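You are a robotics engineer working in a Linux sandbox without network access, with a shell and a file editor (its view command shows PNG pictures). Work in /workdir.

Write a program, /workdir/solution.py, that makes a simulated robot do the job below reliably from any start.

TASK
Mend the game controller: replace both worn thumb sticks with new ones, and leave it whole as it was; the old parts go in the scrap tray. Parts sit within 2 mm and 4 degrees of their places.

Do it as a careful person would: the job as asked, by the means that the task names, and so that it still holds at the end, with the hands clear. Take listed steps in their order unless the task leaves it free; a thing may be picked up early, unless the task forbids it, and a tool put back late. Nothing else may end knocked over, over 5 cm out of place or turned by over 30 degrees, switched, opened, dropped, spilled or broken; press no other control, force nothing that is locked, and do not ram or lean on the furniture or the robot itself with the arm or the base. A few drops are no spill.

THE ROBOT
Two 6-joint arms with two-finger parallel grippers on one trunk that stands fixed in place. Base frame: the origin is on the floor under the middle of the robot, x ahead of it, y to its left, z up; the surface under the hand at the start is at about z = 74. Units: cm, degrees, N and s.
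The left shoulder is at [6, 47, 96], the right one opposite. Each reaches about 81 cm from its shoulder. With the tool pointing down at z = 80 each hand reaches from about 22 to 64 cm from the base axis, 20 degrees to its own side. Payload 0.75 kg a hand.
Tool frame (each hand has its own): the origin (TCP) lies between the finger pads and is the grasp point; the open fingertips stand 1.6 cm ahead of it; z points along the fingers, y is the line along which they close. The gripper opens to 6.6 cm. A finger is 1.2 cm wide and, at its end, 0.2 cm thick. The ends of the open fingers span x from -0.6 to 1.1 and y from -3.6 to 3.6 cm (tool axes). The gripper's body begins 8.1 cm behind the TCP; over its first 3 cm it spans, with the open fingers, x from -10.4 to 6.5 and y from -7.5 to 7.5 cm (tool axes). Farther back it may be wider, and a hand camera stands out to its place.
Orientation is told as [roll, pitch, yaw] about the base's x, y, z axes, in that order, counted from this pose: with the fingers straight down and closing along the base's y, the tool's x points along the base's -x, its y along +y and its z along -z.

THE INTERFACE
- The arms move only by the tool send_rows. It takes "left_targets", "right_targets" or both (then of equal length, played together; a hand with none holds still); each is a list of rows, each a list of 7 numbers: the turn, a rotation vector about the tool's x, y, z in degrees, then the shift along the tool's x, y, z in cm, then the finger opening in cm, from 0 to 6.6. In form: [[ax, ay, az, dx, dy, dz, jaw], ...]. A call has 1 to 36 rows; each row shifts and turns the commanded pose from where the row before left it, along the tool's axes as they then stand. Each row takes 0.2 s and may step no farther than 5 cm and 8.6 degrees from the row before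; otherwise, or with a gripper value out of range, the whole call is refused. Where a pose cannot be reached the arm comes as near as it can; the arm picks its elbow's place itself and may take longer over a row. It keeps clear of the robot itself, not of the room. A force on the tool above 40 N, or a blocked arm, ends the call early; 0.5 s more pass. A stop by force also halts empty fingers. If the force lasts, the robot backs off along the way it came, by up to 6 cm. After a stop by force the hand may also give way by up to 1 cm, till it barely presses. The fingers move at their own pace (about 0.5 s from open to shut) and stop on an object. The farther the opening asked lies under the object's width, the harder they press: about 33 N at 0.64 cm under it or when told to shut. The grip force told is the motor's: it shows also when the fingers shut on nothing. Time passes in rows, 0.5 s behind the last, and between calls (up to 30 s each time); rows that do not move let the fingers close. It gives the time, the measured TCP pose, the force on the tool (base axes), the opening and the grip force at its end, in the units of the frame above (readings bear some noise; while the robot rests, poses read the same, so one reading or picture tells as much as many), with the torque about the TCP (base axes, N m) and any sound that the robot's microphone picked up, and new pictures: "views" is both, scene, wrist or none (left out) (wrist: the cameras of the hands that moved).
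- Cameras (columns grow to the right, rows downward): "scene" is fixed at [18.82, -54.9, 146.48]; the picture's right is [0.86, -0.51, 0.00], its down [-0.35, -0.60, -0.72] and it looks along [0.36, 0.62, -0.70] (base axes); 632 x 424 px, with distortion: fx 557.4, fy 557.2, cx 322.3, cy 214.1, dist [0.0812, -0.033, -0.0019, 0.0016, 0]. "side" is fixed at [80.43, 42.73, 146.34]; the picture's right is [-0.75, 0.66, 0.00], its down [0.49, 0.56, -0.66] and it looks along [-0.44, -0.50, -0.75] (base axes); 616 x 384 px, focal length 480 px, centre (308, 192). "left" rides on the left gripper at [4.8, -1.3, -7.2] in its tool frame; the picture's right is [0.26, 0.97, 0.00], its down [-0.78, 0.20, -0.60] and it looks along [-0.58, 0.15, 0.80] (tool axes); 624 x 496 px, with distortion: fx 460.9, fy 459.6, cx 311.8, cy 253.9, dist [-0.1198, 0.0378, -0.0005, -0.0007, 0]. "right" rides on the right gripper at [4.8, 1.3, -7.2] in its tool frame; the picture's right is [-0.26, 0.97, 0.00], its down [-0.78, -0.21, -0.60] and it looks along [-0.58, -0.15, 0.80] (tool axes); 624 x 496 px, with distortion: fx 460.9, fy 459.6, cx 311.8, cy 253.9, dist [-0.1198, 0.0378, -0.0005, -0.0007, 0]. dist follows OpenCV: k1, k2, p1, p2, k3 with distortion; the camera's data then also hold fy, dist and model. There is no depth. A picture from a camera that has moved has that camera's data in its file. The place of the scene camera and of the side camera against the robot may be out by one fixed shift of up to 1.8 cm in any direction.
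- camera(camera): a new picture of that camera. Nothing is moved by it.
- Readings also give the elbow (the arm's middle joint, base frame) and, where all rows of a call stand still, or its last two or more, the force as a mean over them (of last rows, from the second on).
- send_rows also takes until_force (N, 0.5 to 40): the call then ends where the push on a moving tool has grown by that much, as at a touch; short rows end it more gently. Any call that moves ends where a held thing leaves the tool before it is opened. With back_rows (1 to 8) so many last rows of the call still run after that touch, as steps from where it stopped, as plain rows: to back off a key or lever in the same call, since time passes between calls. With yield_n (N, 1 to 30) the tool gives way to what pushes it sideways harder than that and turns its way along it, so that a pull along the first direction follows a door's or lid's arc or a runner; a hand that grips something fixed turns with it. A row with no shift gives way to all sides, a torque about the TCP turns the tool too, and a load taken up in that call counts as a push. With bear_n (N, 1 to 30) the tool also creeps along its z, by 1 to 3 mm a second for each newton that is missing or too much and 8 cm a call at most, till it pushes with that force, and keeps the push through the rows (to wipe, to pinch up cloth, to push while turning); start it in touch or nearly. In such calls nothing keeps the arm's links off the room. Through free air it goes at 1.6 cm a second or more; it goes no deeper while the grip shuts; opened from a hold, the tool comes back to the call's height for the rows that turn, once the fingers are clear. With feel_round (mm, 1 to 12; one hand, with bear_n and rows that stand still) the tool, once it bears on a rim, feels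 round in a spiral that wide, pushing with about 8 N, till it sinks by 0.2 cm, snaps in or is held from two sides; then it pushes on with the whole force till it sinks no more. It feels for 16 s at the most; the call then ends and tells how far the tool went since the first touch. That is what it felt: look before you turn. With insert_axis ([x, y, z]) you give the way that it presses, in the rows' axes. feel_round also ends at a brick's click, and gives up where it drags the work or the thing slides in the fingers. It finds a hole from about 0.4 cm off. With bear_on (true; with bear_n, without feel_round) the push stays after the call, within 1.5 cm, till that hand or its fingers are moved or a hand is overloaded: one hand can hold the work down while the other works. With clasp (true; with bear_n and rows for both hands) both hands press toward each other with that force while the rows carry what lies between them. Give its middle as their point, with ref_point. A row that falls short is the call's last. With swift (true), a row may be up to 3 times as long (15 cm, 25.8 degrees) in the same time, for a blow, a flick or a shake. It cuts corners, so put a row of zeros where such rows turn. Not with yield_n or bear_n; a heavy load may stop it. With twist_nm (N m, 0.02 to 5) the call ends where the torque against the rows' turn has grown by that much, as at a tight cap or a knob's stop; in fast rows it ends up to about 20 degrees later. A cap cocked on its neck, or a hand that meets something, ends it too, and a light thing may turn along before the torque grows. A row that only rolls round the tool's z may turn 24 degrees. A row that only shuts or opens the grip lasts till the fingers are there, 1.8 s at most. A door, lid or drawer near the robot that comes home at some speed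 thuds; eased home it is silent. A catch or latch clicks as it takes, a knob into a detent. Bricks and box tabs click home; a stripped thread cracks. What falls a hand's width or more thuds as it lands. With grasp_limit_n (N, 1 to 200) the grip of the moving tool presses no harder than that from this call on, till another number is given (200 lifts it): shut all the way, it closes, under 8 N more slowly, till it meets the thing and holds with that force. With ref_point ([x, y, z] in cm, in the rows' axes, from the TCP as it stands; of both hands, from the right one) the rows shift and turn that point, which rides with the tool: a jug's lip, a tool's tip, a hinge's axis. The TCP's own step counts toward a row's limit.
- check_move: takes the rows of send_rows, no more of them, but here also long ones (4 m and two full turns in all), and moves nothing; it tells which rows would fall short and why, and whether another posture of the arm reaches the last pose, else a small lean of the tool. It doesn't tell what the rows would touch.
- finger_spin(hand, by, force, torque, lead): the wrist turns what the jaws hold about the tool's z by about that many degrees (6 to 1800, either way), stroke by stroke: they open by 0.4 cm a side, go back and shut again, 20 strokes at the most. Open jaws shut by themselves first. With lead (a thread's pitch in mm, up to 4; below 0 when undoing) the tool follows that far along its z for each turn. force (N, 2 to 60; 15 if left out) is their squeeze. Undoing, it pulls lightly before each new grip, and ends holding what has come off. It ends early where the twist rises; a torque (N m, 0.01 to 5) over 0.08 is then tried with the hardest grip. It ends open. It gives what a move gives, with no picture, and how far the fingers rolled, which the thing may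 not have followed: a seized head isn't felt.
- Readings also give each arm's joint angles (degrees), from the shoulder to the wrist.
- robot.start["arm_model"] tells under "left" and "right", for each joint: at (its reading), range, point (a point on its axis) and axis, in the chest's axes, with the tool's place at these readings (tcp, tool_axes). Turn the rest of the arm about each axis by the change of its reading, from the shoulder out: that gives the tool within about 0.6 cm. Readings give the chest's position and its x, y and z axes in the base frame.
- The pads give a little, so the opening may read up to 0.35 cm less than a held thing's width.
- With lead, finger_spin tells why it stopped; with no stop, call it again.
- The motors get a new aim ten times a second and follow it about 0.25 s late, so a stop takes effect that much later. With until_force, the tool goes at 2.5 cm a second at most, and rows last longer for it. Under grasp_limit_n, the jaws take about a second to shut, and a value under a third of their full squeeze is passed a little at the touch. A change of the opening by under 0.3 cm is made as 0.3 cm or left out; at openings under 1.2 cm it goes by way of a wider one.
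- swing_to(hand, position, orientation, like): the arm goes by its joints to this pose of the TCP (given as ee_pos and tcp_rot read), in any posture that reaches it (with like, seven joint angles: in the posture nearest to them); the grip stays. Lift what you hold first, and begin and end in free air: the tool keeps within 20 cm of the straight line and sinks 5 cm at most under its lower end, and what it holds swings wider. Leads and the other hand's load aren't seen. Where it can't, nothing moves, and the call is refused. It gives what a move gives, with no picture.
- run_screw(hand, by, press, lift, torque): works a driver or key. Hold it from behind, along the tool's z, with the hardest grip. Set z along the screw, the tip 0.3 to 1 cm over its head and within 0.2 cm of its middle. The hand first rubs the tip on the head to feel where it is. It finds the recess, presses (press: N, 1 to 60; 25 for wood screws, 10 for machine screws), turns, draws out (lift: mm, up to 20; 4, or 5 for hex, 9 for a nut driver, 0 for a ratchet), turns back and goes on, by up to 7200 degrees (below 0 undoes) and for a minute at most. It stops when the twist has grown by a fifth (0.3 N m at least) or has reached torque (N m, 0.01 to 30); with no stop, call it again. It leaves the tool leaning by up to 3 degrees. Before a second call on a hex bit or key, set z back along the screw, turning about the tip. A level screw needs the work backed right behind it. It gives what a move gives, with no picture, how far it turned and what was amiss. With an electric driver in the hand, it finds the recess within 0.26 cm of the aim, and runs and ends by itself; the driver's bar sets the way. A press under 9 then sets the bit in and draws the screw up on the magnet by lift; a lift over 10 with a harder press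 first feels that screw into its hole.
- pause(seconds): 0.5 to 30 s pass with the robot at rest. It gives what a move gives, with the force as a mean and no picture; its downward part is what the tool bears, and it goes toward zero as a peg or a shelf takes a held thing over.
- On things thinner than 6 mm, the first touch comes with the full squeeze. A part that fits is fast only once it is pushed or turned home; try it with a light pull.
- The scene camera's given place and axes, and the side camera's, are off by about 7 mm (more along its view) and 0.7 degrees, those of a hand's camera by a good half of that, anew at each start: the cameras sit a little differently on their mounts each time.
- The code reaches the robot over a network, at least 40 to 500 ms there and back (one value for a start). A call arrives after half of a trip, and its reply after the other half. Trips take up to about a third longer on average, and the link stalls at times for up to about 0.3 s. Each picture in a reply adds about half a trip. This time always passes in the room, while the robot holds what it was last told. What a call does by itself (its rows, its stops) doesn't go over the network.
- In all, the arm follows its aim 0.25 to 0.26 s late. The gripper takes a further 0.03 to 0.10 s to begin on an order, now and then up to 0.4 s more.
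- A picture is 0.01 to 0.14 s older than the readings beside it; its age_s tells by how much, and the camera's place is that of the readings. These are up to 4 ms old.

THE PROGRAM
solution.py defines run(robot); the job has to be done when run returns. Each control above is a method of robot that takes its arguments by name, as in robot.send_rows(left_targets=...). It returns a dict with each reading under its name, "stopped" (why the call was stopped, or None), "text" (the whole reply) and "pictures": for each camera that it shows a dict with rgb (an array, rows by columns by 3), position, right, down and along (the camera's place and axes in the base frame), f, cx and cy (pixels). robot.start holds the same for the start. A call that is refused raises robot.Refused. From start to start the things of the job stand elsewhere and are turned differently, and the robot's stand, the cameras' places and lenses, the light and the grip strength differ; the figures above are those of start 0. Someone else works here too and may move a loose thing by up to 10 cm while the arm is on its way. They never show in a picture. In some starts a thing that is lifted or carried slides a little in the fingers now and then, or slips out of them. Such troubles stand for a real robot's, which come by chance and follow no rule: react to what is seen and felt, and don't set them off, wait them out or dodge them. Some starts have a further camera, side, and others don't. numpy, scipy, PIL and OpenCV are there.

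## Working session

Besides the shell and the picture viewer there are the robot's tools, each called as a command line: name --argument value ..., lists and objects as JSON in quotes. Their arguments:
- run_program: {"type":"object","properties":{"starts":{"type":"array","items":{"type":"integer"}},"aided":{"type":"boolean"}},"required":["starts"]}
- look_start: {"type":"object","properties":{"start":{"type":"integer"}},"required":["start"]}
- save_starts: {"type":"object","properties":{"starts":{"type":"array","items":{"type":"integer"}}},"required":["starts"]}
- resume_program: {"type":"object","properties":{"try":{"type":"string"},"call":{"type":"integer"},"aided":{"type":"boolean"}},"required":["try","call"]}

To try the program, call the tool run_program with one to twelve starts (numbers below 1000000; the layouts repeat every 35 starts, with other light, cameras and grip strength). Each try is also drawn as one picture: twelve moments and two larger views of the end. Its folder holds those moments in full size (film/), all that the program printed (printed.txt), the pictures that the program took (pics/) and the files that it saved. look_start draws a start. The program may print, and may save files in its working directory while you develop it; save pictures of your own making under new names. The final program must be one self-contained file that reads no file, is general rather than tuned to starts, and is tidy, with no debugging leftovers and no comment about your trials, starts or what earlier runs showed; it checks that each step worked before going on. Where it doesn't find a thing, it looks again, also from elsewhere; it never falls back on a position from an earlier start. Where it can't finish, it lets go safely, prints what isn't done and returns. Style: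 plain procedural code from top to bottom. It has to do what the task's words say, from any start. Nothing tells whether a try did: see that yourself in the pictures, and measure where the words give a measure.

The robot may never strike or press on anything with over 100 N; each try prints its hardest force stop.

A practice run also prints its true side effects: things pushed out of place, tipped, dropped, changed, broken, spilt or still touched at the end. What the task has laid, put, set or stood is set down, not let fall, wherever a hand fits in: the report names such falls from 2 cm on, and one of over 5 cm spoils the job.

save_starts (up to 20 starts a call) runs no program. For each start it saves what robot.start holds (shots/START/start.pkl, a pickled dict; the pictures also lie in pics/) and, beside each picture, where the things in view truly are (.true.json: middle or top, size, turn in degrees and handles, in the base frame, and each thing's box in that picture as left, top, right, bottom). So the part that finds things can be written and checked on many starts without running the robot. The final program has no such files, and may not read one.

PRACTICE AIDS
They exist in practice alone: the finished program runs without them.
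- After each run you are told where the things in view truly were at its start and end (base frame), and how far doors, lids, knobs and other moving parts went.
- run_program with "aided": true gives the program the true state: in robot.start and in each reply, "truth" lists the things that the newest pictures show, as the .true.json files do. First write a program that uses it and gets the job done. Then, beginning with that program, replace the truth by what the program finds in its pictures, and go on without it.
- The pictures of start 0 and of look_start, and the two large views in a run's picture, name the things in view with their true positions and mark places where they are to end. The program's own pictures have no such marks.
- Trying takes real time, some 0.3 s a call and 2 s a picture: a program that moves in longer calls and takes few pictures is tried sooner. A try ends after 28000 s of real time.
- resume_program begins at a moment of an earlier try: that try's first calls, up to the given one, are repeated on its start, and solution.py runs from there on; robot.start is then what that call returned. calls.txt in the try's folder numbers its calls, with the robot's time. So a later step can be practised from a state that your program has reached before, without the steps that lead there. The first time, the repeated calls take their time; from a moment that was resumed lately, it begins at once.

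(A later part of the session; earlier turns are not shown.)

```bash
cd /workdir && cat src/d_mot.py
```

```text
# ---------------------------------------------------------------- moving
# A joint rests off its aim by a steady sag, and sticks until the aim has crossed its play. Each
# row's aim leads by both, so that the hand moves straight. Both are learnt from the readings.

PLAY = np.array([0.22, 0.8, 0.42, 0.25, 0.2, 0.25])
STIFFNESS = np.array([430.0, 430, 430, 110, 110, 110])


def note(reply):
    S["reply"] = reply
    for hand in HANDS:
        roll, pitch, yaw = (turn(v) for v in np.diag(reply[hand + "_tcp_rot"]))
        S[hand]["read"] = frame(yaw @ pitch @ roll @ TIP[:3, :3], reply[hand + "_ee_pos"]) @ TIP


def listen(reply):
    """What the microphone picked up. Each snap is a part that has caught, each pop one that has come loose."""
    heard = "".join(line for line in reply["text"].splitlines() if "heard" in line)
    S["caught"] += heard.count("snap") - heard.count("pop")
    return heard


def read(hand):
    return S[hand]["read"]


def where(hand, G=None):
    """The hand's pose, corrected by the tilt that its camera has shown."""
    G = read(hand) if G is None else G
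    return frame(S[hand]["tilt"] @ G[:3, :3], G[:3, 3])


def opening(hand):
    return S["reply"][hand + "_gripper_width"]


def push(hand):
    return S["reply"][hand + "_contact_force"][2]


def between(hand, A, B, step):
    """Poses from A to B, turning the way round that keeps the wrist off its stop."""
    first, last = (turn([0, 0, -yaw_of(T)]) @ lean_of(T) for T in (A, B))
    paths = []
    for extra in (0, -360, 360):
        yaw = wrap(yaw_of(B) - yaw_of(A)) + extra
        n = int(max(norm(B[:3, 3] - A[:3, 3]) / step, (abs(yaw) + norm(last - first)) / 6)) + 1
        paths.append([frame(turn([0, 0, yaw_of(A) + t * yaw]) @ turn(first + t * (last - first)),
                            A[:3, 3] + t * (B[:3, 3] - A[:3, 3])) for t in np.arange(1, n + 1) / n])
        spins = [posture(hand, G)[1][5] for G in [A, *paths[-1]]]
        if abs(np.diff(spins)).max() < 270:
            return paths[-1]
    return paths[0]


def send(hand, aims, **options):
    """Play rows through the aims. Gives what was heard."""
    arm, rows, heard = S[hand], [], ""
    for aim in aims:
        d = gap(arm["aim"], aim)
        n = int(max(norm(d[:3]) / 8, norm(d[3:]) / 4)) + 1
        for k in range(n):
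            after = moved(arm["aim"], d / n)
            row = TIP @ inv(arm["aim"]) @ after @ inv(TIP)
            rows.append([*map(float, rotvec(row)), *map(float, row[:3, 3]), arm["jaw"]])
            arm["aim"] = after
    for k in range(0, len(rows), 36):
        reply = S["robot"].send_rows(**{hand + "_targets": rows[k:k + 36]}, **options)
        note(reply)
        heard += listen(reply)
        trace(hand, reply)  #DEV
        if "feel_round" not in options and (reply["stopped"] or "out of reach" in reply["text"]):
            for h in HANDS if reply["stopped"] else [hand]:
                S[h]["aim"] = read(h)
            return heard + " stopped"
    return heard


def bend(hand, G, force):
    """How far the aim must lead the hand for it to push down with this force."""
    twists = posture(hand, G)[2]
    return twists @ (np.degrees(twists[5]) * -force / STIFFNESS)


def move(hand, *path, step=2.5, touching=False, flowing=False):
    """Take the hand along a path of poses, halting at each unless it is flowing. Gives what was heard."""
    arm = S[hand]
    G = read(hand)
    angles, side, aims = posture(hand, G)[1], arm["side"], []
    for target in path:
        for G in between(hand, G, frame(arm["tilt"].T @ target[:3, :3], target[:3, 3]), step):
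            before = angles
            _, angles, twists = posture(hand, G)
            side = np.clip(side + wrap(angles - before) / 0.08, -1, 1)
            aims.append(moved(G, twists @ (arm["sag"] + arm["play"] * side)))
        if not flowing or target is path[-1]:
            aims.append(aims[-1])
    heard = send(hand, aims)
    arm["side"], arm["miss"] = side, np.zeros(6)
    if not touching and "stopped" not in heard:
        lead = arm["sag"] + arm["play"] * side
        if arm.pop("lost", False) or norm(G[:3, 3] - read(hand)[:3, 3]) > 0.9:
            arm["aim"] = moved(read(hand), twists @ lead)
        error = wrap(posture(hand, arm["aim"])[1] - posture(hand, read(hand))[1]) - lead
        error = np.clip(error, -1, 1) * (abs(side) == 1)
        arm["sag"] = np.clip(arm["sag"] + 0.4 * error, -2.5, 2.5)
        arm["play"] = np.clip(arm["play"] + 0.15 * error * side, 0.3 * PLAY, 1.8 * PLAY)
    report(hand, path[-1], heard)  #DEV
    return heard


def approach(hand, G, stroke):
    """Come to G from below (stroke > 0) or above. Every joint ends sliding the same way each
    time, so the end place repeats to half a millimetre, and its miss is led the next time."""
    arm = S[hand]
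    goal = frame(arm["tilt"].T @ G[:3, :3], G[:3, 3])
    twists = posture(hand, goal)[2]
    back = np.linalg.lstsq(twists, [0, 0, 0, 0, 0, stroke], rcond=0.02)[0]
    arm["side"] = np.where(back < -0.05, -1, 1)
    back, play = arm["side"] * np.maximum(abs(back), 0.4), arm["side"] * arm["play"]
    leads = [-back - play] * 3 + [play - back * t for t in (1, 0.75, 0.5, 0.25, 0, 0)]
    heard = send(hand, [moved(goal, arm["miss"] + twists @ (arm["sag"] + lead)) for lead in leads])
    arm["miss"] = arm["miss"] + [0.2, 0.2, 0.4, 0.5, 0.5, 0.5] * np.clip(gap(where(hand), G), -0.5, 0.5)
    report(hand, G, heard)  #DEV
    return heard


def slide(hand, dz):
    """Go on up or down from the present aim."""
    n = int(abs(dz) / 0.4) + 1
    return send(hand, [raised(S[hand]["aim"], dz * min(k / n, 1)) for k in range(1, n + 2)])


def shove(hand, force):
    """Add to the hand's downward push."""
    A, d = S[hand]["aim"], bend(hand, read(hand), force)
    return send(hand, [moved(A, d * k / 3) for k in (1, 2, 3, 3)])


def feel(force, width):
    """The left hand bears on its part and feels round for the opening. That moves its aim, and may
    end the other hand's push, so the aims are then reckoned anew from the readings."""
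    axis = -TIP[:3, :3] @ where("left")[2, :3]
    before = push("right")
    heard = send("left", [S["left"]["aim"]] * 4, bear_n=force, feel_round=width, insert_axis=axis.tolist())
    for hand in HANDS if push("right") < before - 8 else ["left"]:
        G = read(hand)
        S[hand].update(aim=moved(G, posture(hand, G)[2] @ S[hand]["sag"] + bend(hand, G, push(hand))), lost=True)
    return heard


def set_jaw(hand, jaw, **options):
    S[hand]["jaw"] = jaw
    return send(hand, [S[hand]["aim"]] * 3, **options)
```

```bash
cd /workdir && cat src/h_job.py
```

```text
# ---------------------------------------------------------------- taking the controller apart

def pop():
    """Pull a gripped part harder, a little at a time, till its catches let go. If it binds, so that the controller
    rises with it, press both down again and give up: at once the first time, later with each new try."""
    start, caught = where("left"), S["caught"]
    move("left", raised(start, 0.2), step=0.1, touching=True)
    for _ in range(16):
        check_load("left")
        rise = where("left")[2, 3] - start[2, 3]
        bound = S["caught"] == len(S["fitted"]) and push("left") < -6.5
        if bound and rise > min(0.3 + 0.3 * S["tries"], 1.3):
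            break
        if S["caught"] < caught or rise > 1.0 and not bound:
            say("   POP", _, gap(start, where("left"))[3:], "pop" * (S["caught"] < caught))  #DEV
            return
        slide("left", 0.25)
    move("left", start, step=0.3, touching=True)
    for force in (16, 2):
        shove("left", force - push("left"))
    raise Trouble(f"the {S['left']['load']} does not come loose")


def stir(radius):
    """Circle the fingertips ever wider by turning the hand about its wrist."""
    aim = S["left"]["aim"]
    wrist = carry(aim, (0.36, 0, 21.55))
    turns = [turn(np.degrees((0.1 + radius * t) / 21.55) * np.array([np.cos(20 * t), np.sin(20 * t), 0])) for t in np.linspace(0, 1, 32)]
    send("left", [frame(R, wrist - R @ wrist) @ aim for R in turns] + [aim] * 2)


def caps_stayed(before, after, W, lift):
    """Whether both caps look as they did in their seats, rather than lifted with the part."""
    for name in WORN:
        cap = W @ SEAT[name] @ pose(z=2.39)
        pattern = patch_of(before, cap)[12:-12, 12:-12]
        seated, lifted = (cv2.matchTemplate(patch_of(after, raised(cap, dz)), pattern, cv2.TM_CCOEFF_NORMED).max() for dz in (0, lift))
        say("   CAP", name, seated, lifted)  #DEV
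        if lifted > seated:
            return False
    return True


def thread_up(name):
    """Lift the loosened plate or retainer past the caps, which only just fit its openings."""
    gate, room = GATE[name]
    W = S["lying"]["controller"]
    move("left", placing("left", raised(W @ SEAT[name], 0.5)), step=0.3, touching=True)
    for attempt in range(20):
        before = look_at_load("left")
        seen = look(before, "caps on " + name, W, 0.2)
        W = W if seen is None else seen
        off = inv(W @ SEAT[name]) @ load_of("left")
        say("   UP", attempt, show(off), seen is None)  #DEV
        if attempt and max(abs(off[0, 3]), abs(off[1, 3]) + 2.3 * abs(off[1, 0])) < room * (1 + attempt / 5):
            slide("left", gate + 0.5 - off[2, 3])
            for radius in (0.2, 0.3):
                say("   TRY", show(inv(W @ SEAT[name]) @ load_of("left")))  #DEV
                if (inv(W @ SEAT[name]) @ load_of("left"))[2, 3] < gate + 0.2:
                    stir(radius)
            lift = (inv(W @ SEAT[name]) @ load_of("left"))[2, 3] - gate
            if lift > 0.2:
                slide("left", 0.9 - lift)
                after = take_picture("left")
                lift = (inv(W @ SEAT[name]) @ load_of("left"))[2, 3] - gate
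                say("   PASS", lift); truth("worn", "game")  #DEV
                if lift > 0.5 and caps_stayed(before, after, W, lift):
                    slide("left", 3.0 - gate - lift)
                    return
        approach("left", placing("left", raised(W @ SEAT[name], gate - 0.22)), gate / 2)
    raise Trouble(f"the {name} does not pass the caps")


def check_seats():
    """See that the worn sticks still stand in their seats."""
    S["left"]["jaw"] = 6.6
    inspect()
    picture = take_picture("left")
    for name in sorted(S["fitted"]):
        seat = place_of(name)
        T = look(picture, "worn", seat, askew=4)
        say("SEAT", name, show(None if T is None else inv(seat) @ T))  #DEV
        if T is None or apart(T, seat) > 0.6:
            S["fitted"].remove(name)
            S["fallen"].add(name)
            S["lying"][name] = seat
            raise Trouble(f"the {name} has left its seat")


def take_off(name):
    """Pull a part off the controller and lay it on the mat."""
    if name not in S["fitted"]:
        return
    hold()
    if name in WORN and S["caught"] < len(S["fitted"]):
        check_seats()
    spot, value = plan_parking(name)
    say("PARK", name, show(spot), value)  #DEV
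    if value < -2:
        raise Trouble(f"there is no room for the {name}")
    grasp("left", name, fitting_grip(name))
    if S.get("loosened") != name:
        pop()
    S["loosened"] = name
    if name in GATE:
        thread_up(name)
    S["fitted"].remove(name)
    S["caught"] = int(np.clip(S["caught"], 0, len(S["fitted"])))
    S["lying"][name] = spot
    look_at_load("left")
    set_down("left", spot)


# ---------------------------------------------------------------- putting it together

# The height of a fitted part's top, and the opening with which the fingertips press on it.
TOP = {"new": (2.39, 0), "retainer": (0.8, 3.0), "plate": (1.1, 4.4)}

# How high over its seat a part is lined up.
HOVER = {"new": 0.45, "retainer": 2.1, "plate": 1.9}


def press_home(caught):
    """Push harder till so many parts have caught, then ease off. Gives whether they have."""
    for _ in range(9):
        if S["caught"] < caught and push("left") < 32:
            shove("left", 4)
            say("   PUSH", S["reply"]["left_contact_force"], S["caught"])  #DEV
    shove("left", 2 - push("left"))
    return S["caught"] >= caught


def press_in(name, seat):
    """Line the held part up over its seat, feel it in and press till it snaps."""
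    W, in_place = S["lying"]["controller"], name in S["fitted"]
    hover, stroke = (0.4, -0.35) if in_place else (HOVER[kind_of(name)], -0.8)
    for attempt in range(7):
        picture = look_at_load("left")
        if name == "plate":
            seen = look(picture, "new caps", W, 0.2) if in_place else None
        else:
            seen = see(picture, "controller", W, hiding=[(kind_of(name), load_of("left"))])
        W = W if seen is None else seen
        off = inv(W @ seat) @ load_of("left")
        say("   OFF", show(off), seen is None)  #DEV
        if attempt and abs(off[:2, 3]).max() < (0.15 if in_place else 0.06):
            break
        approach("left", placing("left", raised(W @ seat, hover)), stroke)
    S["lying"]["controller"] = W
    caught = S["caught"] + 1
    slide("left", -off[2, 3] - 0.3)
    say("   DOWN", show(inv(W @ seat) @ load_of("left")))  #DEV
    for _ in range(3):
        if S["caught"] >= caught:
            break
        feel(10, 3)
        look_at_load("left")
        off = inv(W @ seat) @ load_of("left")
        say("   FELT", show(off), S["caught"]); truth("face", "retain", "new", "game")  #DEV
        if off[2, 3] < 0.5:
            break
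    return press_home(caught)


def press_on(name):
    """Press with the fingertips on a part that lies in its place."""
    top, jaw = TOP[kind_of(name)]
    S["left"]["jaw"] = 4.4
    G = inspect() @ SEAT[name] @ pose(0.45 * (name in NEW), 0, top + 0.2, 180, 20)
    say("AGAIN", name)  #DEV
    travel("left", raised(G, 2), jaw)
    come_to("left", raised(G, 0.4), 0.25)
    lower("left")
    press_home(len(S["fitted"]))
    take_picture("left"); truth("face", "retain", "new", "game")  #DEV
    move("left", raised(G, 3), step=0.8)


def square_up(name):
    """Grip a part that lies askew in its place, and press it in straight."""
    say("SQUARE", name)  #DEV
    grasp("left", name, fitting_grip(name))
    press_in(name, SEAT[name])
    release("left", 4.8)
    inspect()
    truth("face", "retain", "new", "game")  #DEV


def make_fast():
    """If a fitted part has not caught, or was heard to come loose again, work on one after the other till it has."""
    sticks = [name for name in NEW if name in S["fitted"]]
    uppermost = [name for name in ("plate", "retainer") if name in S["fitted"]][:1] or sticks
    for remedy, names in ((press_on, uppermost), (square_up, uppermost), (press_on, sticks)):
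        for name in names:
            if S["caught"] < len(S["fitted"]):
                hold()
                remedy(name)
    if S["caught"] < len(S["fitted"]):
        raise Trouble("a part lies loose in the controller")
    S["caught"] = len(S["fitted"])


def put_on(name):
    """Fetch a part from the mat and snap it into the controller."""
    if name in S["fitted"]:
        return make_fast()
    W = S["lying"]["controller"]
    lay_ready(name, W, holder(W))
    hold()
    W = S["lying"]["controller"]
    (grip, seat), value = plan_fitting(name, S["lying"][name], W)
    say("FIT", name, show(grip), value)  #DEV
    grasp("left", name, grip)
    carry_over("left", W @ seat)
    for _ in range(2):
        snapped = press_in(name, seat)
        threaded = name in GATE and (inv(S["lying"]["controller"] @ seat) @ load_of("left"))[2, 3] < 0.7
        if snapped or threaded:
            break
    else:
        raise Trouble(f"the {name} does not snap in")
    S["fitted"].add(name)
    del S["lying"][name]
    release("left", 4.8)
    say("   HOME", show(inv(W @ seat) @ where("left")))  #DEV
    inspect()
    truth("face", "retain", "new", "game")  #DEV
    make_fast()


# ---------------------------------------------------------------- the job

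def begin(robot):
    S.update(robot=robot, left={}, right={}, lying={}, fitted={"plate", "retainer", *WORN}, holding=False,
             missed=set(), fallen=set(), caught=4, far=np.full(GRID.shape[1], 50.0))
    note(robot.start)
    for hand in HANDS:
        arm = S[hand]
        arm.update(aim=read(hand), jaw=6.6, load=None, tilt=np.eye(3), side=np.zeros(6), sag=np.zeros(6), miss=np.zeros(6), play=PLAY)


def measure_cameras():
    """Measure each hand's camera against its fingers, against another background if need be."""
    for hand in HANDS:
        S[hand]["eye"], quality = find_fingers(take_picture(hand))
        for place in SWEEP[hand][:3]:
            if quality < 0.7:
                S[hand]["eye"], quality = find_fingers(view_from_above(hand, *place))


def tray_spots():
    tray = S["lying"]["tray"]
    for x, y in ((2.2, 2.2), (-2.2, -2.2), (2.2, -2.2), (-2.2, 2.2)):
        if all(apart(tray @ pose(x, y), S["lying"][name]) > 4 for name in WORN):
            yield from (level(tray @ pose(x, y, 0, yaw), tray[2, 3] + 0.4) for yaw in range(0, 360, 45))


def tray_view(picture, spot):
    """Where to hold a stick, turned as at its spot, for the hand's camera to see most of the tray."""
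    hand, tray = picture["hand"], S["lying"]["tray"]

    def worth(T):
        G = placing(hand, T)
        seen = showing(picture, inv(G @ S[hand]["eye"]) @ tray, EDGES["tray"], fingers_in(picture))
        return min(seen.sum(), 120) - 2 * apart(T, spot) + 50 * min(0, ease(hand, G, 2.0, solids(S[hand]["load"])))
    return max((frame(spot[:3, :3], carry(tray, (x, y, 4.6))) for x in range(-8, 9, 2) for y in range(-8, 9, 2)), key=worth)


def scrap(name):
    """Set a worn stick down in the tray, handing it on across the mat if need be."""
    if in_tray(name):
        return
    let_go()
    plan, value = plan_in_stages(name, tray_spots, range(0, 360, 90))
    if value < -2:
        raise Trouble(f"there is no way to get the {name} into the tray")
    hand, grip, spot = plan
    say("SCRAP", name, hand, show(grip), show(spot), value)  #DEV
    use(hand)
    grasp(hand, name, grip)
    tray = S["lying"]["tray"]
    carry_over(hand, tray_view(look_at_load(hand), spot))
    say("   VIEW", show(inv(tray) @ where(hand)), showing(dict(look_at_load(hand)), inv(where(hand) @ S[hand]["eye"]) @ tray, EDGES["tray"], fingers_in(dict(hand=hand, jaw=1.69))).sum())  #DEV
    seen = find(hand, "tray", tray, 2.5, 4)
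    set_down(hand, level(seen @ inv(tray) @ spot, seen[2, 3] + 0.4))


def put_back():
    """Lay the controller where it was found."""
    make_fast()
    let_go()
    W, home = S["lying"]["controller"], S["home"]
    free = clearance(points_of("controller", home), solids("controller")) > 0.5
    if free and (apart(W, home) > 2.5 or twisted(W, home) > 15):
        shift("controller", *plan_shift("controller", [home]))
    if S["caught"] < len(S["fitted"]):
        raise Trouble("a part of the controller came loose")


def recover():
    """After a mishap: set down what a hand still holds, let go, and look for what was missed."""
    for hand in HANDS:
        name = S[hand]["load"]
        if name in S["fitted"]:
            lower(hand)
            release(hand)
            let_go()
        elif name:
            set_down(hand, S["lying"][name])
        elif (hand == "left" or not S["holding"]) and where(hand)[2, 3] < TABLE + 8:
            release(hand)
    if S["tries"] > 1:
        let_go()
    for name in S["missed"] - S["fallen"]:
        search(name)
    for name in list(S["fallen"]):
        retrieve(name)


def withdraw():
    """Set down what is still held, let go and take the hands clear."""
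    for hand in HANDS:
        if S[hand]["load"]:
            lower(hand)
            release(hand)
    let_go()
    for hand in HANDS:
        travel(hand, REST[hand], 6.6)


def attempt(step, *arguments):
    """Do a step; after a mishap, put things right and try it again. Gives whether it was done."""
    for tries in range(10):
        S["tries"] = tries
        try:
            if tries and step is not withdraw:
                recover()
            step(*arguments)
            return True
        except (Trouble, S["robot"].Refused) as trouble:
            print(f"Trouble: {trouble}.")
            say("TROUBLE", trouble); take_picture("left"); truth("")  #DEV
    return False


STEPS = [("measure the hand cameras", measure_cameras), ("find the parts", survey),
         *((f"take the {name} off", take_off, name) for name in ("plate", "retainer", *WORN)),
         *((f"put the {name} on", put_on, name) for name in (*NEW, "retainer", "plate")),
         *((f"put the {name} in the tray", scrap, name) for name in WORN), ("put the controller back", put_back)]


def run(robot):
    begin(robot)
    for n, (_, *step) in enumerate(STEPS):
        if not attempt(*step):
            print("Not done:", "; ".join(words for words, *_ in STEPS[n:]))
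            break
    else:
        print("Both thumb sticks are replaced, and the worn ones are in the scrap tray.")
    if not attempt(withdraw):
        print("Not done: take the hands clear")
```

```bash
cd /workdir && cat src/g_act.py
```

```text
# ---------------------------------------------------------------- finding things

SWEEP = {"left": [(44, 30), (44, 18), (44, 6), (44, -8), (61, -2), (63, 14), (63, 30), (32, 24), (32, 6)],
         "right": [(40, -8), (55, -8), (50, -22)]}


def viewpoint(hand, x, y):
    """A pose high over the table from which the hand's camera sees the place x, y beside the fingers."""
    side = 1 if hand == "left" else -1
    aim = np.array([x, y + 6 * side]) - SHOULDER[hand][:2]
    place = aim * min(1, 53 / norm(aim))
    return frame(turn(lean_to(np.r_[place - aim, 60])) @ pose(yaw=80 * side, pitch=32)[:3, :3],
                 (*(SHOULDER[hand][:2] + place), TABLE + 28))


def view_from_above(hand, x, y):
    use(hand)
    travel(hand, viewpoint(hand, x, y), 6.6)
    return take_picture(hand)


def seen_again(picture, name):
    """Where a stick stands in this picture, so that it is not taken for its twin."""
    T = see(picture, name, place_of(name), 2.5)
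    if T is not None and name in S["lying"]:
        S["lying"][name] = T
    return place_of(name) if T is None else T


def search(name):
    """Find a thing on the table: where it was last, then all over the mat. A part that does not show by its
    colour is next sought as a fallen one, by its edges alone."""
    kind, last = kind_of(name), S["lying"].get(name)
    views = [(hand, *place) for hand in (HANDS[::-1] if kind == "tray" else HANDS) for place in SWEEP[hand]]
    if last is not None:
        views.sort(key=lambda view: norm(last[:2, 3] - view[1:]) + 20 * (view[0] == "right" and S["holding"]))
        views.insert(0, (views[0][0], *last[:2, 3]))
    twins = [other for other in STICKS if other != name and kind_of(other) == kind and place_of(other) is not None]
    opened = name == "controller" and "plate" not in S["fitted"]
    for hand, x, y in views:
        picture = view_from_above(hand, x, y)
        if name in S["fallen"] or opened:
            taken = [(kind, seen_again(picture, twin)) for twin in twins]
            found = fallen_parts(picture, "board" if opened else kind, x, y, yaw_of(last), taken)
        else:
            found = [T for T in sightings(picture, kind) if all(apart(T, place_of(twin)) > 3 for twin in twins)]
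        if found:
            T = found[0] if last is None else min(found, key=lambda T: apart(T, last))
            flipped = kind == "retainer" and twisted(T, last) > 90
            S["lying"][name] = (T if name in S["fallen"] else level(T, TABLE)) @ pose(yaw=180 * flipped)
            S["missed"].discard(name)
            return
    if last is not None and kind != "tray":
        S["fallen"].add(name)
    raise Trouble(f"the {name} was not found")


def survey():
    """Find the tray, the controller and the new sticks, and map the free mat."""
    right, left = ([view_from_above(hand, *place) for place in SWEEP[hand][:7]] for hand in HANDS[::-1])
    for name, pictures in (("controller", right), ("tray", right), ("controller", left)):
        found = [(apart(T, eye_of(picture)), T) for picture in pictures for T in sightings(picture, name)]
        if found:
            S["lying"][name] = level(min(found, key=lambda f: f[0])[1], TABLE)
    sticks = []
    for seen in sorted((sightings(picture, "new") for picture in left), key=len, reverse=True):
        sticks += [T for T in seen if all(apart(T, other) > 4.5 for other in sticks)]
    S["lying"].update(zip(NEW, (level(T, TABLE) for T in sticks)))
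    for name in ("controller", "tray", *NEW):
        if name not in S["lying"]:
            search(name)
    S["home"] = S["lying"]["controller"]
    map_table(*np.any([laid_flat(picture, 0)[1:] for picture in right + left], axis=0))
    dump(right + left)  #DEV


def see(picture, name, guess, reach=0.4, twist=0, hiding=(), turns=(0,)):
    """Where a part is, be it on the table or in the controller. Gives None if it is not near the guess."""
    kind, others = kind_of(name), list(hiding)
    if name == "controller" or name in S["fitted"]:
        W = guess @ inv(SEAT[name])
        others += [(kind_of(other), W @ SEAT[other]) for other in S["fitted"] - {"plate", kind}]
        if kind != "retainer" and "plate" not in S["fitted"]:
            W = look(picture, "board", W, reach, twist, others=others)
            return None if W is None else W @ SEAT[name]
    return look(picture, kind, guess, reach, twist, others=others, turns=turns, askew=8 * (name in S["fallen"]))


def find(hand, name, guess, reach=0.4, twist=0, otherwise="missed"):
    """Look at a part that must be near the guess, and keep its place."""
    T = see(take_picture(hand), name, guess, reach, twist, turns=(0, 90) if name in NEW and not toppled(guess) else (0,))
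    if T is None:
        S[otherwise].add("controller" if name in S["fitted"] else name)
        raise Trouble(f"the {name} is not where it was")
    if name in S["fitted"]:
        S["lying"]["controller"] = T @ inv(SEAT[name])
    else:
        S["lying"][name] = T
    return T


# ---------------------------------------------------------------- handling things

def overhead(hand, G):
    """The upright pose high above G and nearer the shoulder, with the wrist turned as it is at G."""
    reach = G[:2, 3] - SHOULDER[hand][:2]
    T = pose(*SHOULDER[hand][:2] + reach * min(1, 43 / norm(reach)), TABLE + 24, yaw_of(G))
    return T @ pose(yaw=posture(hand, T)[1][5] - posture(hand, G)[1][5])


def travel(hand, G, jaw):
    """Take the empty hand to G: straight across if there is room, else by way of the open air."""
    A, B = (raised(T, max(0, TABLE + 6.5 - T[2, 3])) for T in (where(hand), G))
    obstacles = solids() + (holder(S["lying"]["controller"]) if S["holding"] and hand == "left" else [])
    routes = [A, B], [A, overhead(hand, A), overhead(hand, B), B]
    direct, round_about = (min(ease(hand, T, jaw, obstacles, 0.7) for ends in zip(route, route[1:])
                               for T in between(hand, *ends, 3)) for route in routes)
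    S[hand]["jaw"] = jaw
    if "stopped" in move(hand, *routes[int(direct < min(0, round_about - 0.2))], G, step=3.5):
        raise Trouble(f"the {hand} hand was stopped on its way")


def use(hand):
    """Clear the way for one hand."""
    other = HANDS[hand == "left"]
    if hand == "right":
        let_go()
    if not (other == "right" and S["holding"]) and apart(where(other), REST[other]) > 3:
        travel(other, REST[other], 6.6)


def hold():
    """The right hand grips a handle and presses the controller onto the table."""
    if S["holding"]:
        if push("right") < 10:
            shove("right", 18 - push("right"))
        return
    arrange()
    use("right")
    W = S["lying"]["controller"]
    travel("right", W @ pose(0.3, -2, 8) @ HOLD, 5.5)
    W = find("right", "controller", W, 2.5, 8)
    for back in (4, 1.5):
        move("right", W @ HOLD @ pose(z=back), step=1.5)
        W = find("right", "controller", W, 0.8)
    for _ in range(2):
        move("right", W @ HOLD, step=0.5)
    S["holding"] = True
    set_jaw("right", 0)
    if abs(opening("right") - 3.0) > 0.4:
        raise Trouble("the handle was not gripped")
    shove("right", 18)
    inspect(2.5)


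def let_go():
    """The right hand leaves the handle, if it holds it."""
    if S["holding"]:
        S["holding"] = False
        shove("right", 1 - push("right"))
        set_jaw("right", 5.5)
        move("right", where("right") @ pose(z=3), raised(where("right") @ pose(z=3), 4), step=1)


def inspect(reach=0.4):
    """Look at the controller from where the work on it is done."""
    W = S["lying"]["controller"]
    travel("left", W @ pose(0, 0, 6.5, 180, 20), S["left"]["jaw"])
    return find("left", "controller", W, reach, 8 if reach > 1 else 0)


def come_to(hand, G, tolerance):
    """Come down to G, and again till the hand is close enough to it."""
    for _ in range(4):
        approach(hand, G, -0.8)
        miss = gap(where(hand), G)[3:]
        if max(norm(miss[:2]), abs(miss[2])) < tolerance or miss[2] < -1:
            break
    if norm(miss) > 3 * tolerance:
        raise Trouble(f"the {hand} hand does not get to its part")


def grasp(hand, name, grip):
    """Close on a part, and measure how it sits in the hand."""
    jaw, width = openings(name, grip)
    guess = place_of(name)
    travel(hand, above(guess @ grip, 5), jaw)
    T = find(hand, name, guess, 1.6, 4)
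    if norm(gap(guess, T)[:3]) > 45:
        raise Trouble(f"the {name} is turned otherwise than it seemed")
    come_to(hand, above(T @ grip, 2.2), 0.4)
    T = find(hand, name, T)
    come_to(hand, T @ grip, 0.17)
    set_jaw(hand, 0)
    say("   GRASPED", name, opening(hand), show(inv(T) @ where(hand)))  #DEV
    if not (2.1 < opening(hand) < 2.8 if toppled(T) else abs(opening(hand) - width) < 0.2):
        raise Trouble(f"the {name} was not gripped")
    seen = see(take_picture(hand), name, T)
    S[hand].update(load=name, width=opening(hand), held=inv(where(hand)) @ (T if seen is None else seen))


def load_of(hand):
    """The pose of the part in the hand."""
    return where(hand) @ S[hand]["held"]


def placing(hand, T):
    """The hand's pose that brings its part to T."""
    return T @ inv(S[hand]["held"])


def check_load(hand):
    """Make sure that the part is still between the fingers."""
    name = S[hand]["load"]
    if abs(opening(hand) - S[hand]["width"]) > 0.35:
        S[hand]["load"] = None
        if name not in S["fitted"]:
            S["lying"][name] = level(load_of(hand), TABLE)
            S["fallen"].add(name)
        raise Trouble(f"the {name} slipped out of the fingers")


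def look_at_load(hand):
    """Measure again how the part sits in the fingers. Gives the picture."""
    picture = take_picture(hand)
    check_load(hand)
    T = look(picture, kind_of(S[hand]["load"]), load_of(hand), 0, askew=4)
    if T is not None:
        S[hand]["held"] = inv(where(hand)) @ T
    return picture


def lowest(name, T):
    return points_of(name, T)[:, 2].min()


def floor_under(name):
    """The table's height, as the hand that took the part has seen it."""
    return min(lowest(name, S["lying"][name]), S["lying"]["controller"][2, 3] + 1)


def carry_over(hand, target):
    """Take the held part over the target, all the way no higher than the things under it need."""
    name, held, obstacles = S[hand]["load"], S[hand]["held"], []
    floor = floor_under(name)
    for other in S["lying"].keys() - {name}:
        doubt = 0 if other == "controller" and S["holding"] else 1.3
        obstacles += [(T, B + box(-doubt, doubt, -doubt, doubt, 0, 0)) for T, B in solids_of(other, level(S["lying"][other], floor))]
    way, needed = [where(hand), *between(hand, where(hand), placing(hand, target), 1.5)], []
    for G in way:
        points = points_of(name, G @ held)
        lifts = floor - points[:, 2].min() + np.linspace(1.5, 4.8, 12)
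        needed.append(G[2, 3] + next((dz for dz in lifts if clearance(points + (0, 0, dz), obstacles) > 0.95), lifts[-1]))
    needed[0], needed[-1] = max(needed[0], way[0][2, 3]), max(needed[-1], way[-1][2, 3])
    way = [raised(G, max(z - max(abs(k - n) - 1, 0) for n, z in enumerate(needed)) - G[2, 3]) for k, G in enumerate(way)]
    say("   CARRY", name, np.array([lowest(name, G @ held) - floor for G in way]).round(1))  #DEV
    for path, step in ((way[:1], 0.8), (way[1:], 2)):
        heard = move(hand, *path, step=step, flowing=True)
        check_load(hand)
        if "stopped" in heard:
            raise Trouble(f"the {hand} hand was stopped while it carried the {name}")


def lower(hand):
    """Go down till the held part bears, then take the weight off it."""
    for _ in range(14):
        z = where(hand)[2, 3]
        slide(hand, -0.5)
        short = where(hand)[2, 3] - z + 0.5
        if short > 0.3:
            slide(hand, short)
            return


def release(hand, least=3.2):
    """Open the fingers and lift them straight off. The short first lift shows where the hand drifts to."""
    G = where(hand)
    S[hand]["load"] = None
    set_jaw(hand, float(np.clip(opening(hand) + 1.5, least, 6.6)))
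    move(hand, raised(G, 0.8), step=0.4)
    move(hand, raised(G, 1.2), raised(G, 4.5), step=0.8)


def set_down(hand, spot):
    """Carry the held part to the spot, put it down, let go, and see that it lies there."""
    name = S[hand]["load"]
    carry_over(hand, spot)
    look_at_load(hand)
    move(hand, placing(hand, raised(spot, 1.5)), placing(hand, raised(spot, 1.0)), step=0.5)
    check_load(hand)
    lower(hand)
    S["lying"][name] = level(load_of(hand), load_of(hand)[2, 3])
    release(hand)
    if name not in S["fallen"]:
        find(hand, name, S["lying"][name], otherwise="fallen")


def shift(name, plan, value):
    """Carry a lying part as planned."""
    if value < -2:
        raise Trouble(f"there is no way to move the {name}")
    hand, grip, spot = plan
    say("SHIFT", name, hand, show(grip), show(S["lying"][name]), "->", show(spot), value)  #DEV
    use(hand)
    grasp(hand, name, grip)
    set_down(hand, raised(spot, floor_under(name) - lowest(name, spot)))


def plan_in_stages(name, spots, yaws):
    """Plan to carry a stick to one of the spots. If it lies badly for that, first carry it to the middle
    of the mat, where both hands can get at it."""
    plan = plan_shift(name, spots())
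    if plan[1] < -1:
        middle = free_spots(name, pose(40, 0, TABLE), yaws, solids(name), HANDS)
        shift(name, *plan_shift(name, (T for T in middle if apart(T, S["lying"][name]) > 3)))
        plan = plan_shift(name, spots())
    return plan


def lay_ready(name, W, kept):
    """See that a part is out of the way and lies so that the left hand can fit it."""
    T = S["lying"][name]
    if clearance(points_of(name, T), kept) > 1.5 and plan_fitting(name, T, W)[1] > (-0.5 if name in NEW else -1.2):
        return
    yaws = yaw_of(W) + np.array([0, 180, -30, 150, 90, -90])

    def spots():
        free = free_spots(name, S["lying"][name], yaws[:4], solids(name) + kept)
        return (T for T in free if plan_fitting(name, T, W, [0])[1] >= 0.3)
    shift(name, *plan_in_stages(name, spots, yaws))


def arrange():
    """Lay the new sticks ready, and the controller where both hands can get at it."""
    start, W = S["lying"]["controller"], plan_work()
    if W is None:
        raise Trouble("there is no room to work on the controller")
    say("WORK", show(start), "->", show(W), work_ease(W))  #DEV
    way = [moved(start, t * gap(start, W)) for t in np.linspace(0, 1, 5)]
    for name in NEW:
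        if name not in S["fitted"]:
            lay_ready(name, W, holder(W) + [solid for T in way for solid in solids_of("controller", T)])
    if W is not start:
        shift("controller", *plan_shift("controller", [W]))


def plan_relaying(name):
    """Plan to lay a fallen part on the free mat. A toppled stick is turned 70 degrees toward standing,
    which from its side is enough; if that cannot be reached, it is first laid where it can."""
    T, W = S["lying"][name], S["lying"]["controller"]
    obstacles = solids(name) + holder(W)
    if not toppled(T):
        return plan_shift(name, free_spots(name, level(T, W[2, 3]), yaw_of(T) + np.array([0, -30, 30, -90, 90]), obstacles))
    grips = carrying_grips(name)[:2]
    middle = pose(38, np.clip(T[1, 3], -10, 10), T[2, 3])
    standing = free_spots(name, middle, range(0, 360, 30), obstacles)
    plan = plan_shift(name, (spot @ pose(pitch=tilt_of(T) - 70) for spot in standing), grips)
    if plan[1] > -1:
        return plan
    lying = (spot @ pose(pitch=tilt_of(T)) for spot in free_spots(name, middle, range(0, 360, 30), obstacles))
    handy = (spot for spot in lying if any(ease(hand, spot @ G, 4.4, obstacles) > 0.5 for hand in HANDS for G in grips))
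    return plan_shift(name, handy)


def retrieve(name):
    """Find a part that has fallen, and see that it lies upright with room round it, or in its place.
    If it lies too close to another part to be gripped, that part is moved."""
    let_go()
    for _ in range(6):
        search(name)
        T, W = S["lying"][name], S["lying"]["controller"]
        if name in GATE and apart(T, W @ SEAT[name]) < 2:
            use("left")
            travel("left", W @ pose(0, 0, 7.5, 180, 20), 6.6)
            if find("left", name, T, 1.6, 4)[2, 3] < (W @ SEAT[name])[2, 3] + 0.8:
                S["fitted"].add(name)
                del S["lying"][name]
                break
        elif name in WORN and in_tray(name):
            break
        elif tilt_of(T) < 12 and clearance(points_of(name, T), solids(name)) > 0.5:
            S["lying"][name] = level(T, TABLE)
            break
        plan = plan_relaying(name)
        nearest = min(S["lying"].keys() - {name, "tray"}, key=lambda other: clearance(points_of(name, T), solids_of(other, S["lying"][other])))
        if plan[1] >= -2 or name == "controller":
            shift(name, *plan)
        elif nearest == "controller":
            spots = free_spots("controller", W, WORK_YAWS, solids("controller"))
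            shift("controller", *plan_shift("controller", (T for T in spots if work_ease(T) > -0.5)))
        else:
            shift(nearest, *plan_relaying(nearest))
    else:
        raise Trouble(f"the {name} does not come to lie upright")
    S["fallen"].remove(name)
```

```bash
cd /workdir && cat src/a_geo.py; cat mr.py; cat t68.py
```

```text
"""Replace both thumb sticks of the game controller.

The left hand works while the right hand holds the controller by a handle. Every part is
found by fitting its edges in the hand cameras. A hand's pose is that of the point between
its fingertips, with z up along the hand and y along the closing line. Units: cm, degrees, N.
"""
from functools import cache

import cv2
import numpy as np
from numpy.linalg import inv, norm

TABLE = 74.0
HANDS = ("left", "right")
SHOULDER = {"left": np.array([6.0, 47, 96]), "right": np.array([6.0, -47, 96])}
S = {}


class Trouble(Exception):
    """A step could not be done."""


# ---------------------------------------------------------------- geometry

def turn(vector):
    return cv2.Rodrigues(np.radians(np.array(vector, float)))[0]


def rotvec(R):
    return np.degrees(cv2.Rodrigues(R[:3, :3])[0][:, 0])


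def frame(R=np.eye(3), p=(0, 0, 0)):
    T = np.eye(4)
    T[:3, :3], T[:3, 3] = R, p
    return T


def pose(x=0.0, y=0.0, z=0.0, yaw=0.0, pitch=0.0, roll=0.0):
    """A positive pitch leans the z axis toward the pose's own +x."""
    return frame(turn([0, 0, yaw]) @ turn([roll, 0, 0]) @ turn([0, pitch, 0]), (x, y, z))


def carry(T, points):
    return np.asarray(points, float) @ T[:3, :3].T + T[:3, 3]


def gap(A, B):
    """Turn and shift from A to B, in base axes."""
    return np.r_[rotvec(B[:3, :3] @ A[:3, :3].T), B[:3, 3] - A[:3, 3]]


def moved(A, d):
    return frame(turn(d[:3]) @ A[:3, :3], A[:3, 3] + d[3:])


def raised(A, dz):
    return pose(z=dz) @ A


def above(G, dz):
    """A hand's pose raised by dz, but drawn back along the hand if it leans toward its camera, which then keeps the place in view."""
    return G @ frame(p=dz * np.minimum(G[2, :3], (0, 1, 1)))


def wrap(angle):
    return (angle + 180) % 360 - 180


def lean_to(v):
    """The level rotation vector that takes the vertical to v."""
    axis = np.array([-v[1], v[0], 0])
    return axis / max(norm(axis), 1e-9) * np.degrees(np.arctan2(norm(axis), v[2]))


def lean_of(T):
    return lean_to(T[:3, 2])


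def tilt_of(T):
    return np.degrees(np.arctan2(norm(T[:2, 2]), T[2, 2]))


def toppled(T):
    return tilt_of(T) > 60


def yaw_of(T):
    R = turn(-lean_of(T)) @ T[:3, :3]
    return np.degrees(np.arctan2(R[1, 0], R[0, 0]))


def level(T, z):
    return pose(T[0, 3], T[1, 3], z, yaw_of(T))


def apart(A, B):
    return norm(A[:2, 3] - B[:2, 3])


def twisted(A, B):
    return abs(wrap(yaw_of(A) - yaw_of(B)))


TIP = frame(np.diag([-1.0, 1, -1]), (0.36, 0, 1.55))


# ---------------------------------------------------------------- reach and room

def posture(hand, G):
    """The arm at a hand pose: the span from shoulder to wrist, the six joint angles, and how
    the hand turns and shifts for one degree of each joint."""
    v = carry(G, (0.36, 0, 21.55)) - SHOULDER[hand]
    span = norm(v)
    up, out = np.array([0, 0, 1.0]), v * (1, 1, 0) / norm(v[:2])
    side = np.array([-out[1], out[0], 0])
    upper, fore = 30.6, 30.0
    rise = np.arccos(min((span ** 2 + upper ** 2 - fore ** 2) / (2 * span * upper), 1)) + np.arcsin(v[2] / span)
    elbow = upper * (np.cos(rise) * out + np.sin(rise) * up)
    forearm = (v - elbow) / norm(v - elbow)
    R = np.array([forearm[2] * out - (forearm @ out) * up, side, forearm]) @ G[:3, :3] @ TIP[:3, :3]
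    roll = np.arctan2(R[1, 2], R[0, 2])
    R = turn([0, 0, -np.degrees(roll)]) @ R
    angles = np.degrees([np.arctan2(v[1], v[0]), -rise, rise - np.arcsin(forearm[2]),
                         roll, np.arctan2(R[0, 2], R[2, 2]), np.arctan2(R[1, 0], R[1, 1])])
    axes = np.array([up, side, side, forearm, turn(forearm * angles[3]) @ side, -G[:3, 2]])
    levers = G[:3, 3] - SHOULDER[hand] - [0 * v, 0 * v, elbow, v, v, v]
    return span, angles, np.c_[axes, np.radians(np.cross(axes, levers))].T


def box(x0, x1, y0, y1, z0, z1):
    return np.array([[x0, y0, z0], [x1, y1, z1]], float)


def finger_boxes(jaw):
    boxes = []
    cuts = (-0.05, 0.4, 0.9, 1.5, 2.2, 3.2, 4.5, 6.5, 9.6)
    for z0, z1 in zip(cuts, cuts[1:]):
        half, inner, outer = min(0.5 + 0.34 * z1, 3), jaw / 2 + 0.09 * min(z0, 5), jaw / 2 + 0.22 + 0.4 * z1
        boxes += [box(-half, half, inner, outer, z0, z1), box(-half, half, -outer, -inner, z0, z1)]
    return boxes


def hand_boxes(jaw):
    return [box(-2.4, 3.1, -7.5, 7.5, 9.6, 12.8), box(-6.2, -2.4, -2.4, 2.4, 7.8, 11.3),
            box(3, 10.8, -2.5, 2.5, 11.5, 16), box(-3, 3.7, -3.3, 3.3, 12.8, 25), *finger_boxes(jaw)]


def box_points(boxes, step=2.0):
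    grids = [np.meshgrid(*[np.linspace(a, b, int((b - a) / step) + 2) for a, b in B.T]) for B in boxes]
    return np.concatenate([np.stack(g, -1).reshape(-1, 3) for g in grids])


@cache
def hand_points(jaw):
    return box_points(hand_boxes(jaw))


def clearance(points, obstacles):
    """Least distance, up to 4, from the points to a list of (pose, box); negative inside."""
    least, points = 4.0, points.T.copy()
    for T, B in obstacles:
        local = T[:3, :3].T @ (points - T[:3, 3:])
        d = np.maximum(B[0, :, None] - local, local - B[1, :, None])
        if d.max(0).min() < least:
            least = min(least, np.min(norm(np.maximum(d, 0), axis=0) + np.minimum(d.max(0), 0)))
    return least


CASES = {259: dict(lying={"controller": (47.2, 14.8, -86), "retainer": (72.7, 27.4, -73), "plate": (45.4, 32.1, -171), "worn 1": (59.8, 14.8, -72), "worn 2": (56.6, 8.5, -73), "tray": (58.8, -12, -90)},
                   fitted={"new 1", "new 2"}, caught=2, home=(48.5, 15, -61), first="put the retainer on"),
         249: dict(lying={"controller": (38.8, 0.5, -104), "retainer": (51.8, 17.2, -103), "plate": (44.1, 17.1, -103), "worn 1": (48.7, 0.7, -87), "new 1": (50.2, 9.2, 103), "new 2": (27.2, 7.3, -131), "tray": (43.8, -22, -90)},
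                   fitted={"worn 2"}, caught=0, home=(36.1, 3, -129), first="take the worn 2 off")}


def run(robot):
    robot = Proxy(robot); c = CASES[CASE]
    begin(robot); measure_cameras()
    right, left = ([view_from_above(hand, *place) for place in SWEEP[hand][:7]] for hand in HANDS[::-1])
    for p in right + left: sightings(p, "tray")
    at = lambda n, x, y, a: pose(x, y, TABLE, a) @ pose(0, 2.37 * (n == "controller"))
    S["lying"] = {n: at(n, *v) for n, v in c["lying"].items()}
    S.update(fitted=set(c["fitted"]), caught=c["caught"], home=at("controller", *c["home"]))
    map_table(*np.any([laid_flat(picture, 0)[1:] for picture in right + left], axis=0))
    first = [w for w, *_ in STEPS[1:]].index(c["first"])
    save("s%d" % first, next=first)
    for k, (words, *step) in list(enumerate(STEPS[1:]))[first:first + MORE]:
        say("=====", k, words); S["step"] = k
        if not attempt(*step):
            print("Not done:", words)
            break
        save("s%d" % (k + 1), next=k + 1)
    attempt(withdraw)
CASE = 259
MORE = 1
import pickle
from dev_sol import *
s,_=pickle.load(open('runs/070_start259/s7.pkl','rb'));S.update(s)
name='retainer';T=S['lying'][name];print(S['left']['tilt'].round(3),S['far'][::8])
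for g in carrying_grips(name)+cramped_grips(name):
    out=[]
    for dz in (0,5):
        G=above(T@g,dz);span,angles,_=posture('left',frame(S['left']['tilt'].T@G[:3,:3],G[:3,3]))
        pts=carry(G,hand_points(4.2));ahead=np.min(S["far"][cells(pts)[1]]+0.5*(pts[:,2]-TABLE)-pts[:,0])
        out.append('%.1f span %.1f %s ahead %.1f'%(ease('left',G,4.2,solids(name)),span,angles.round(0),ahead))
    print(show(g),*out)
```

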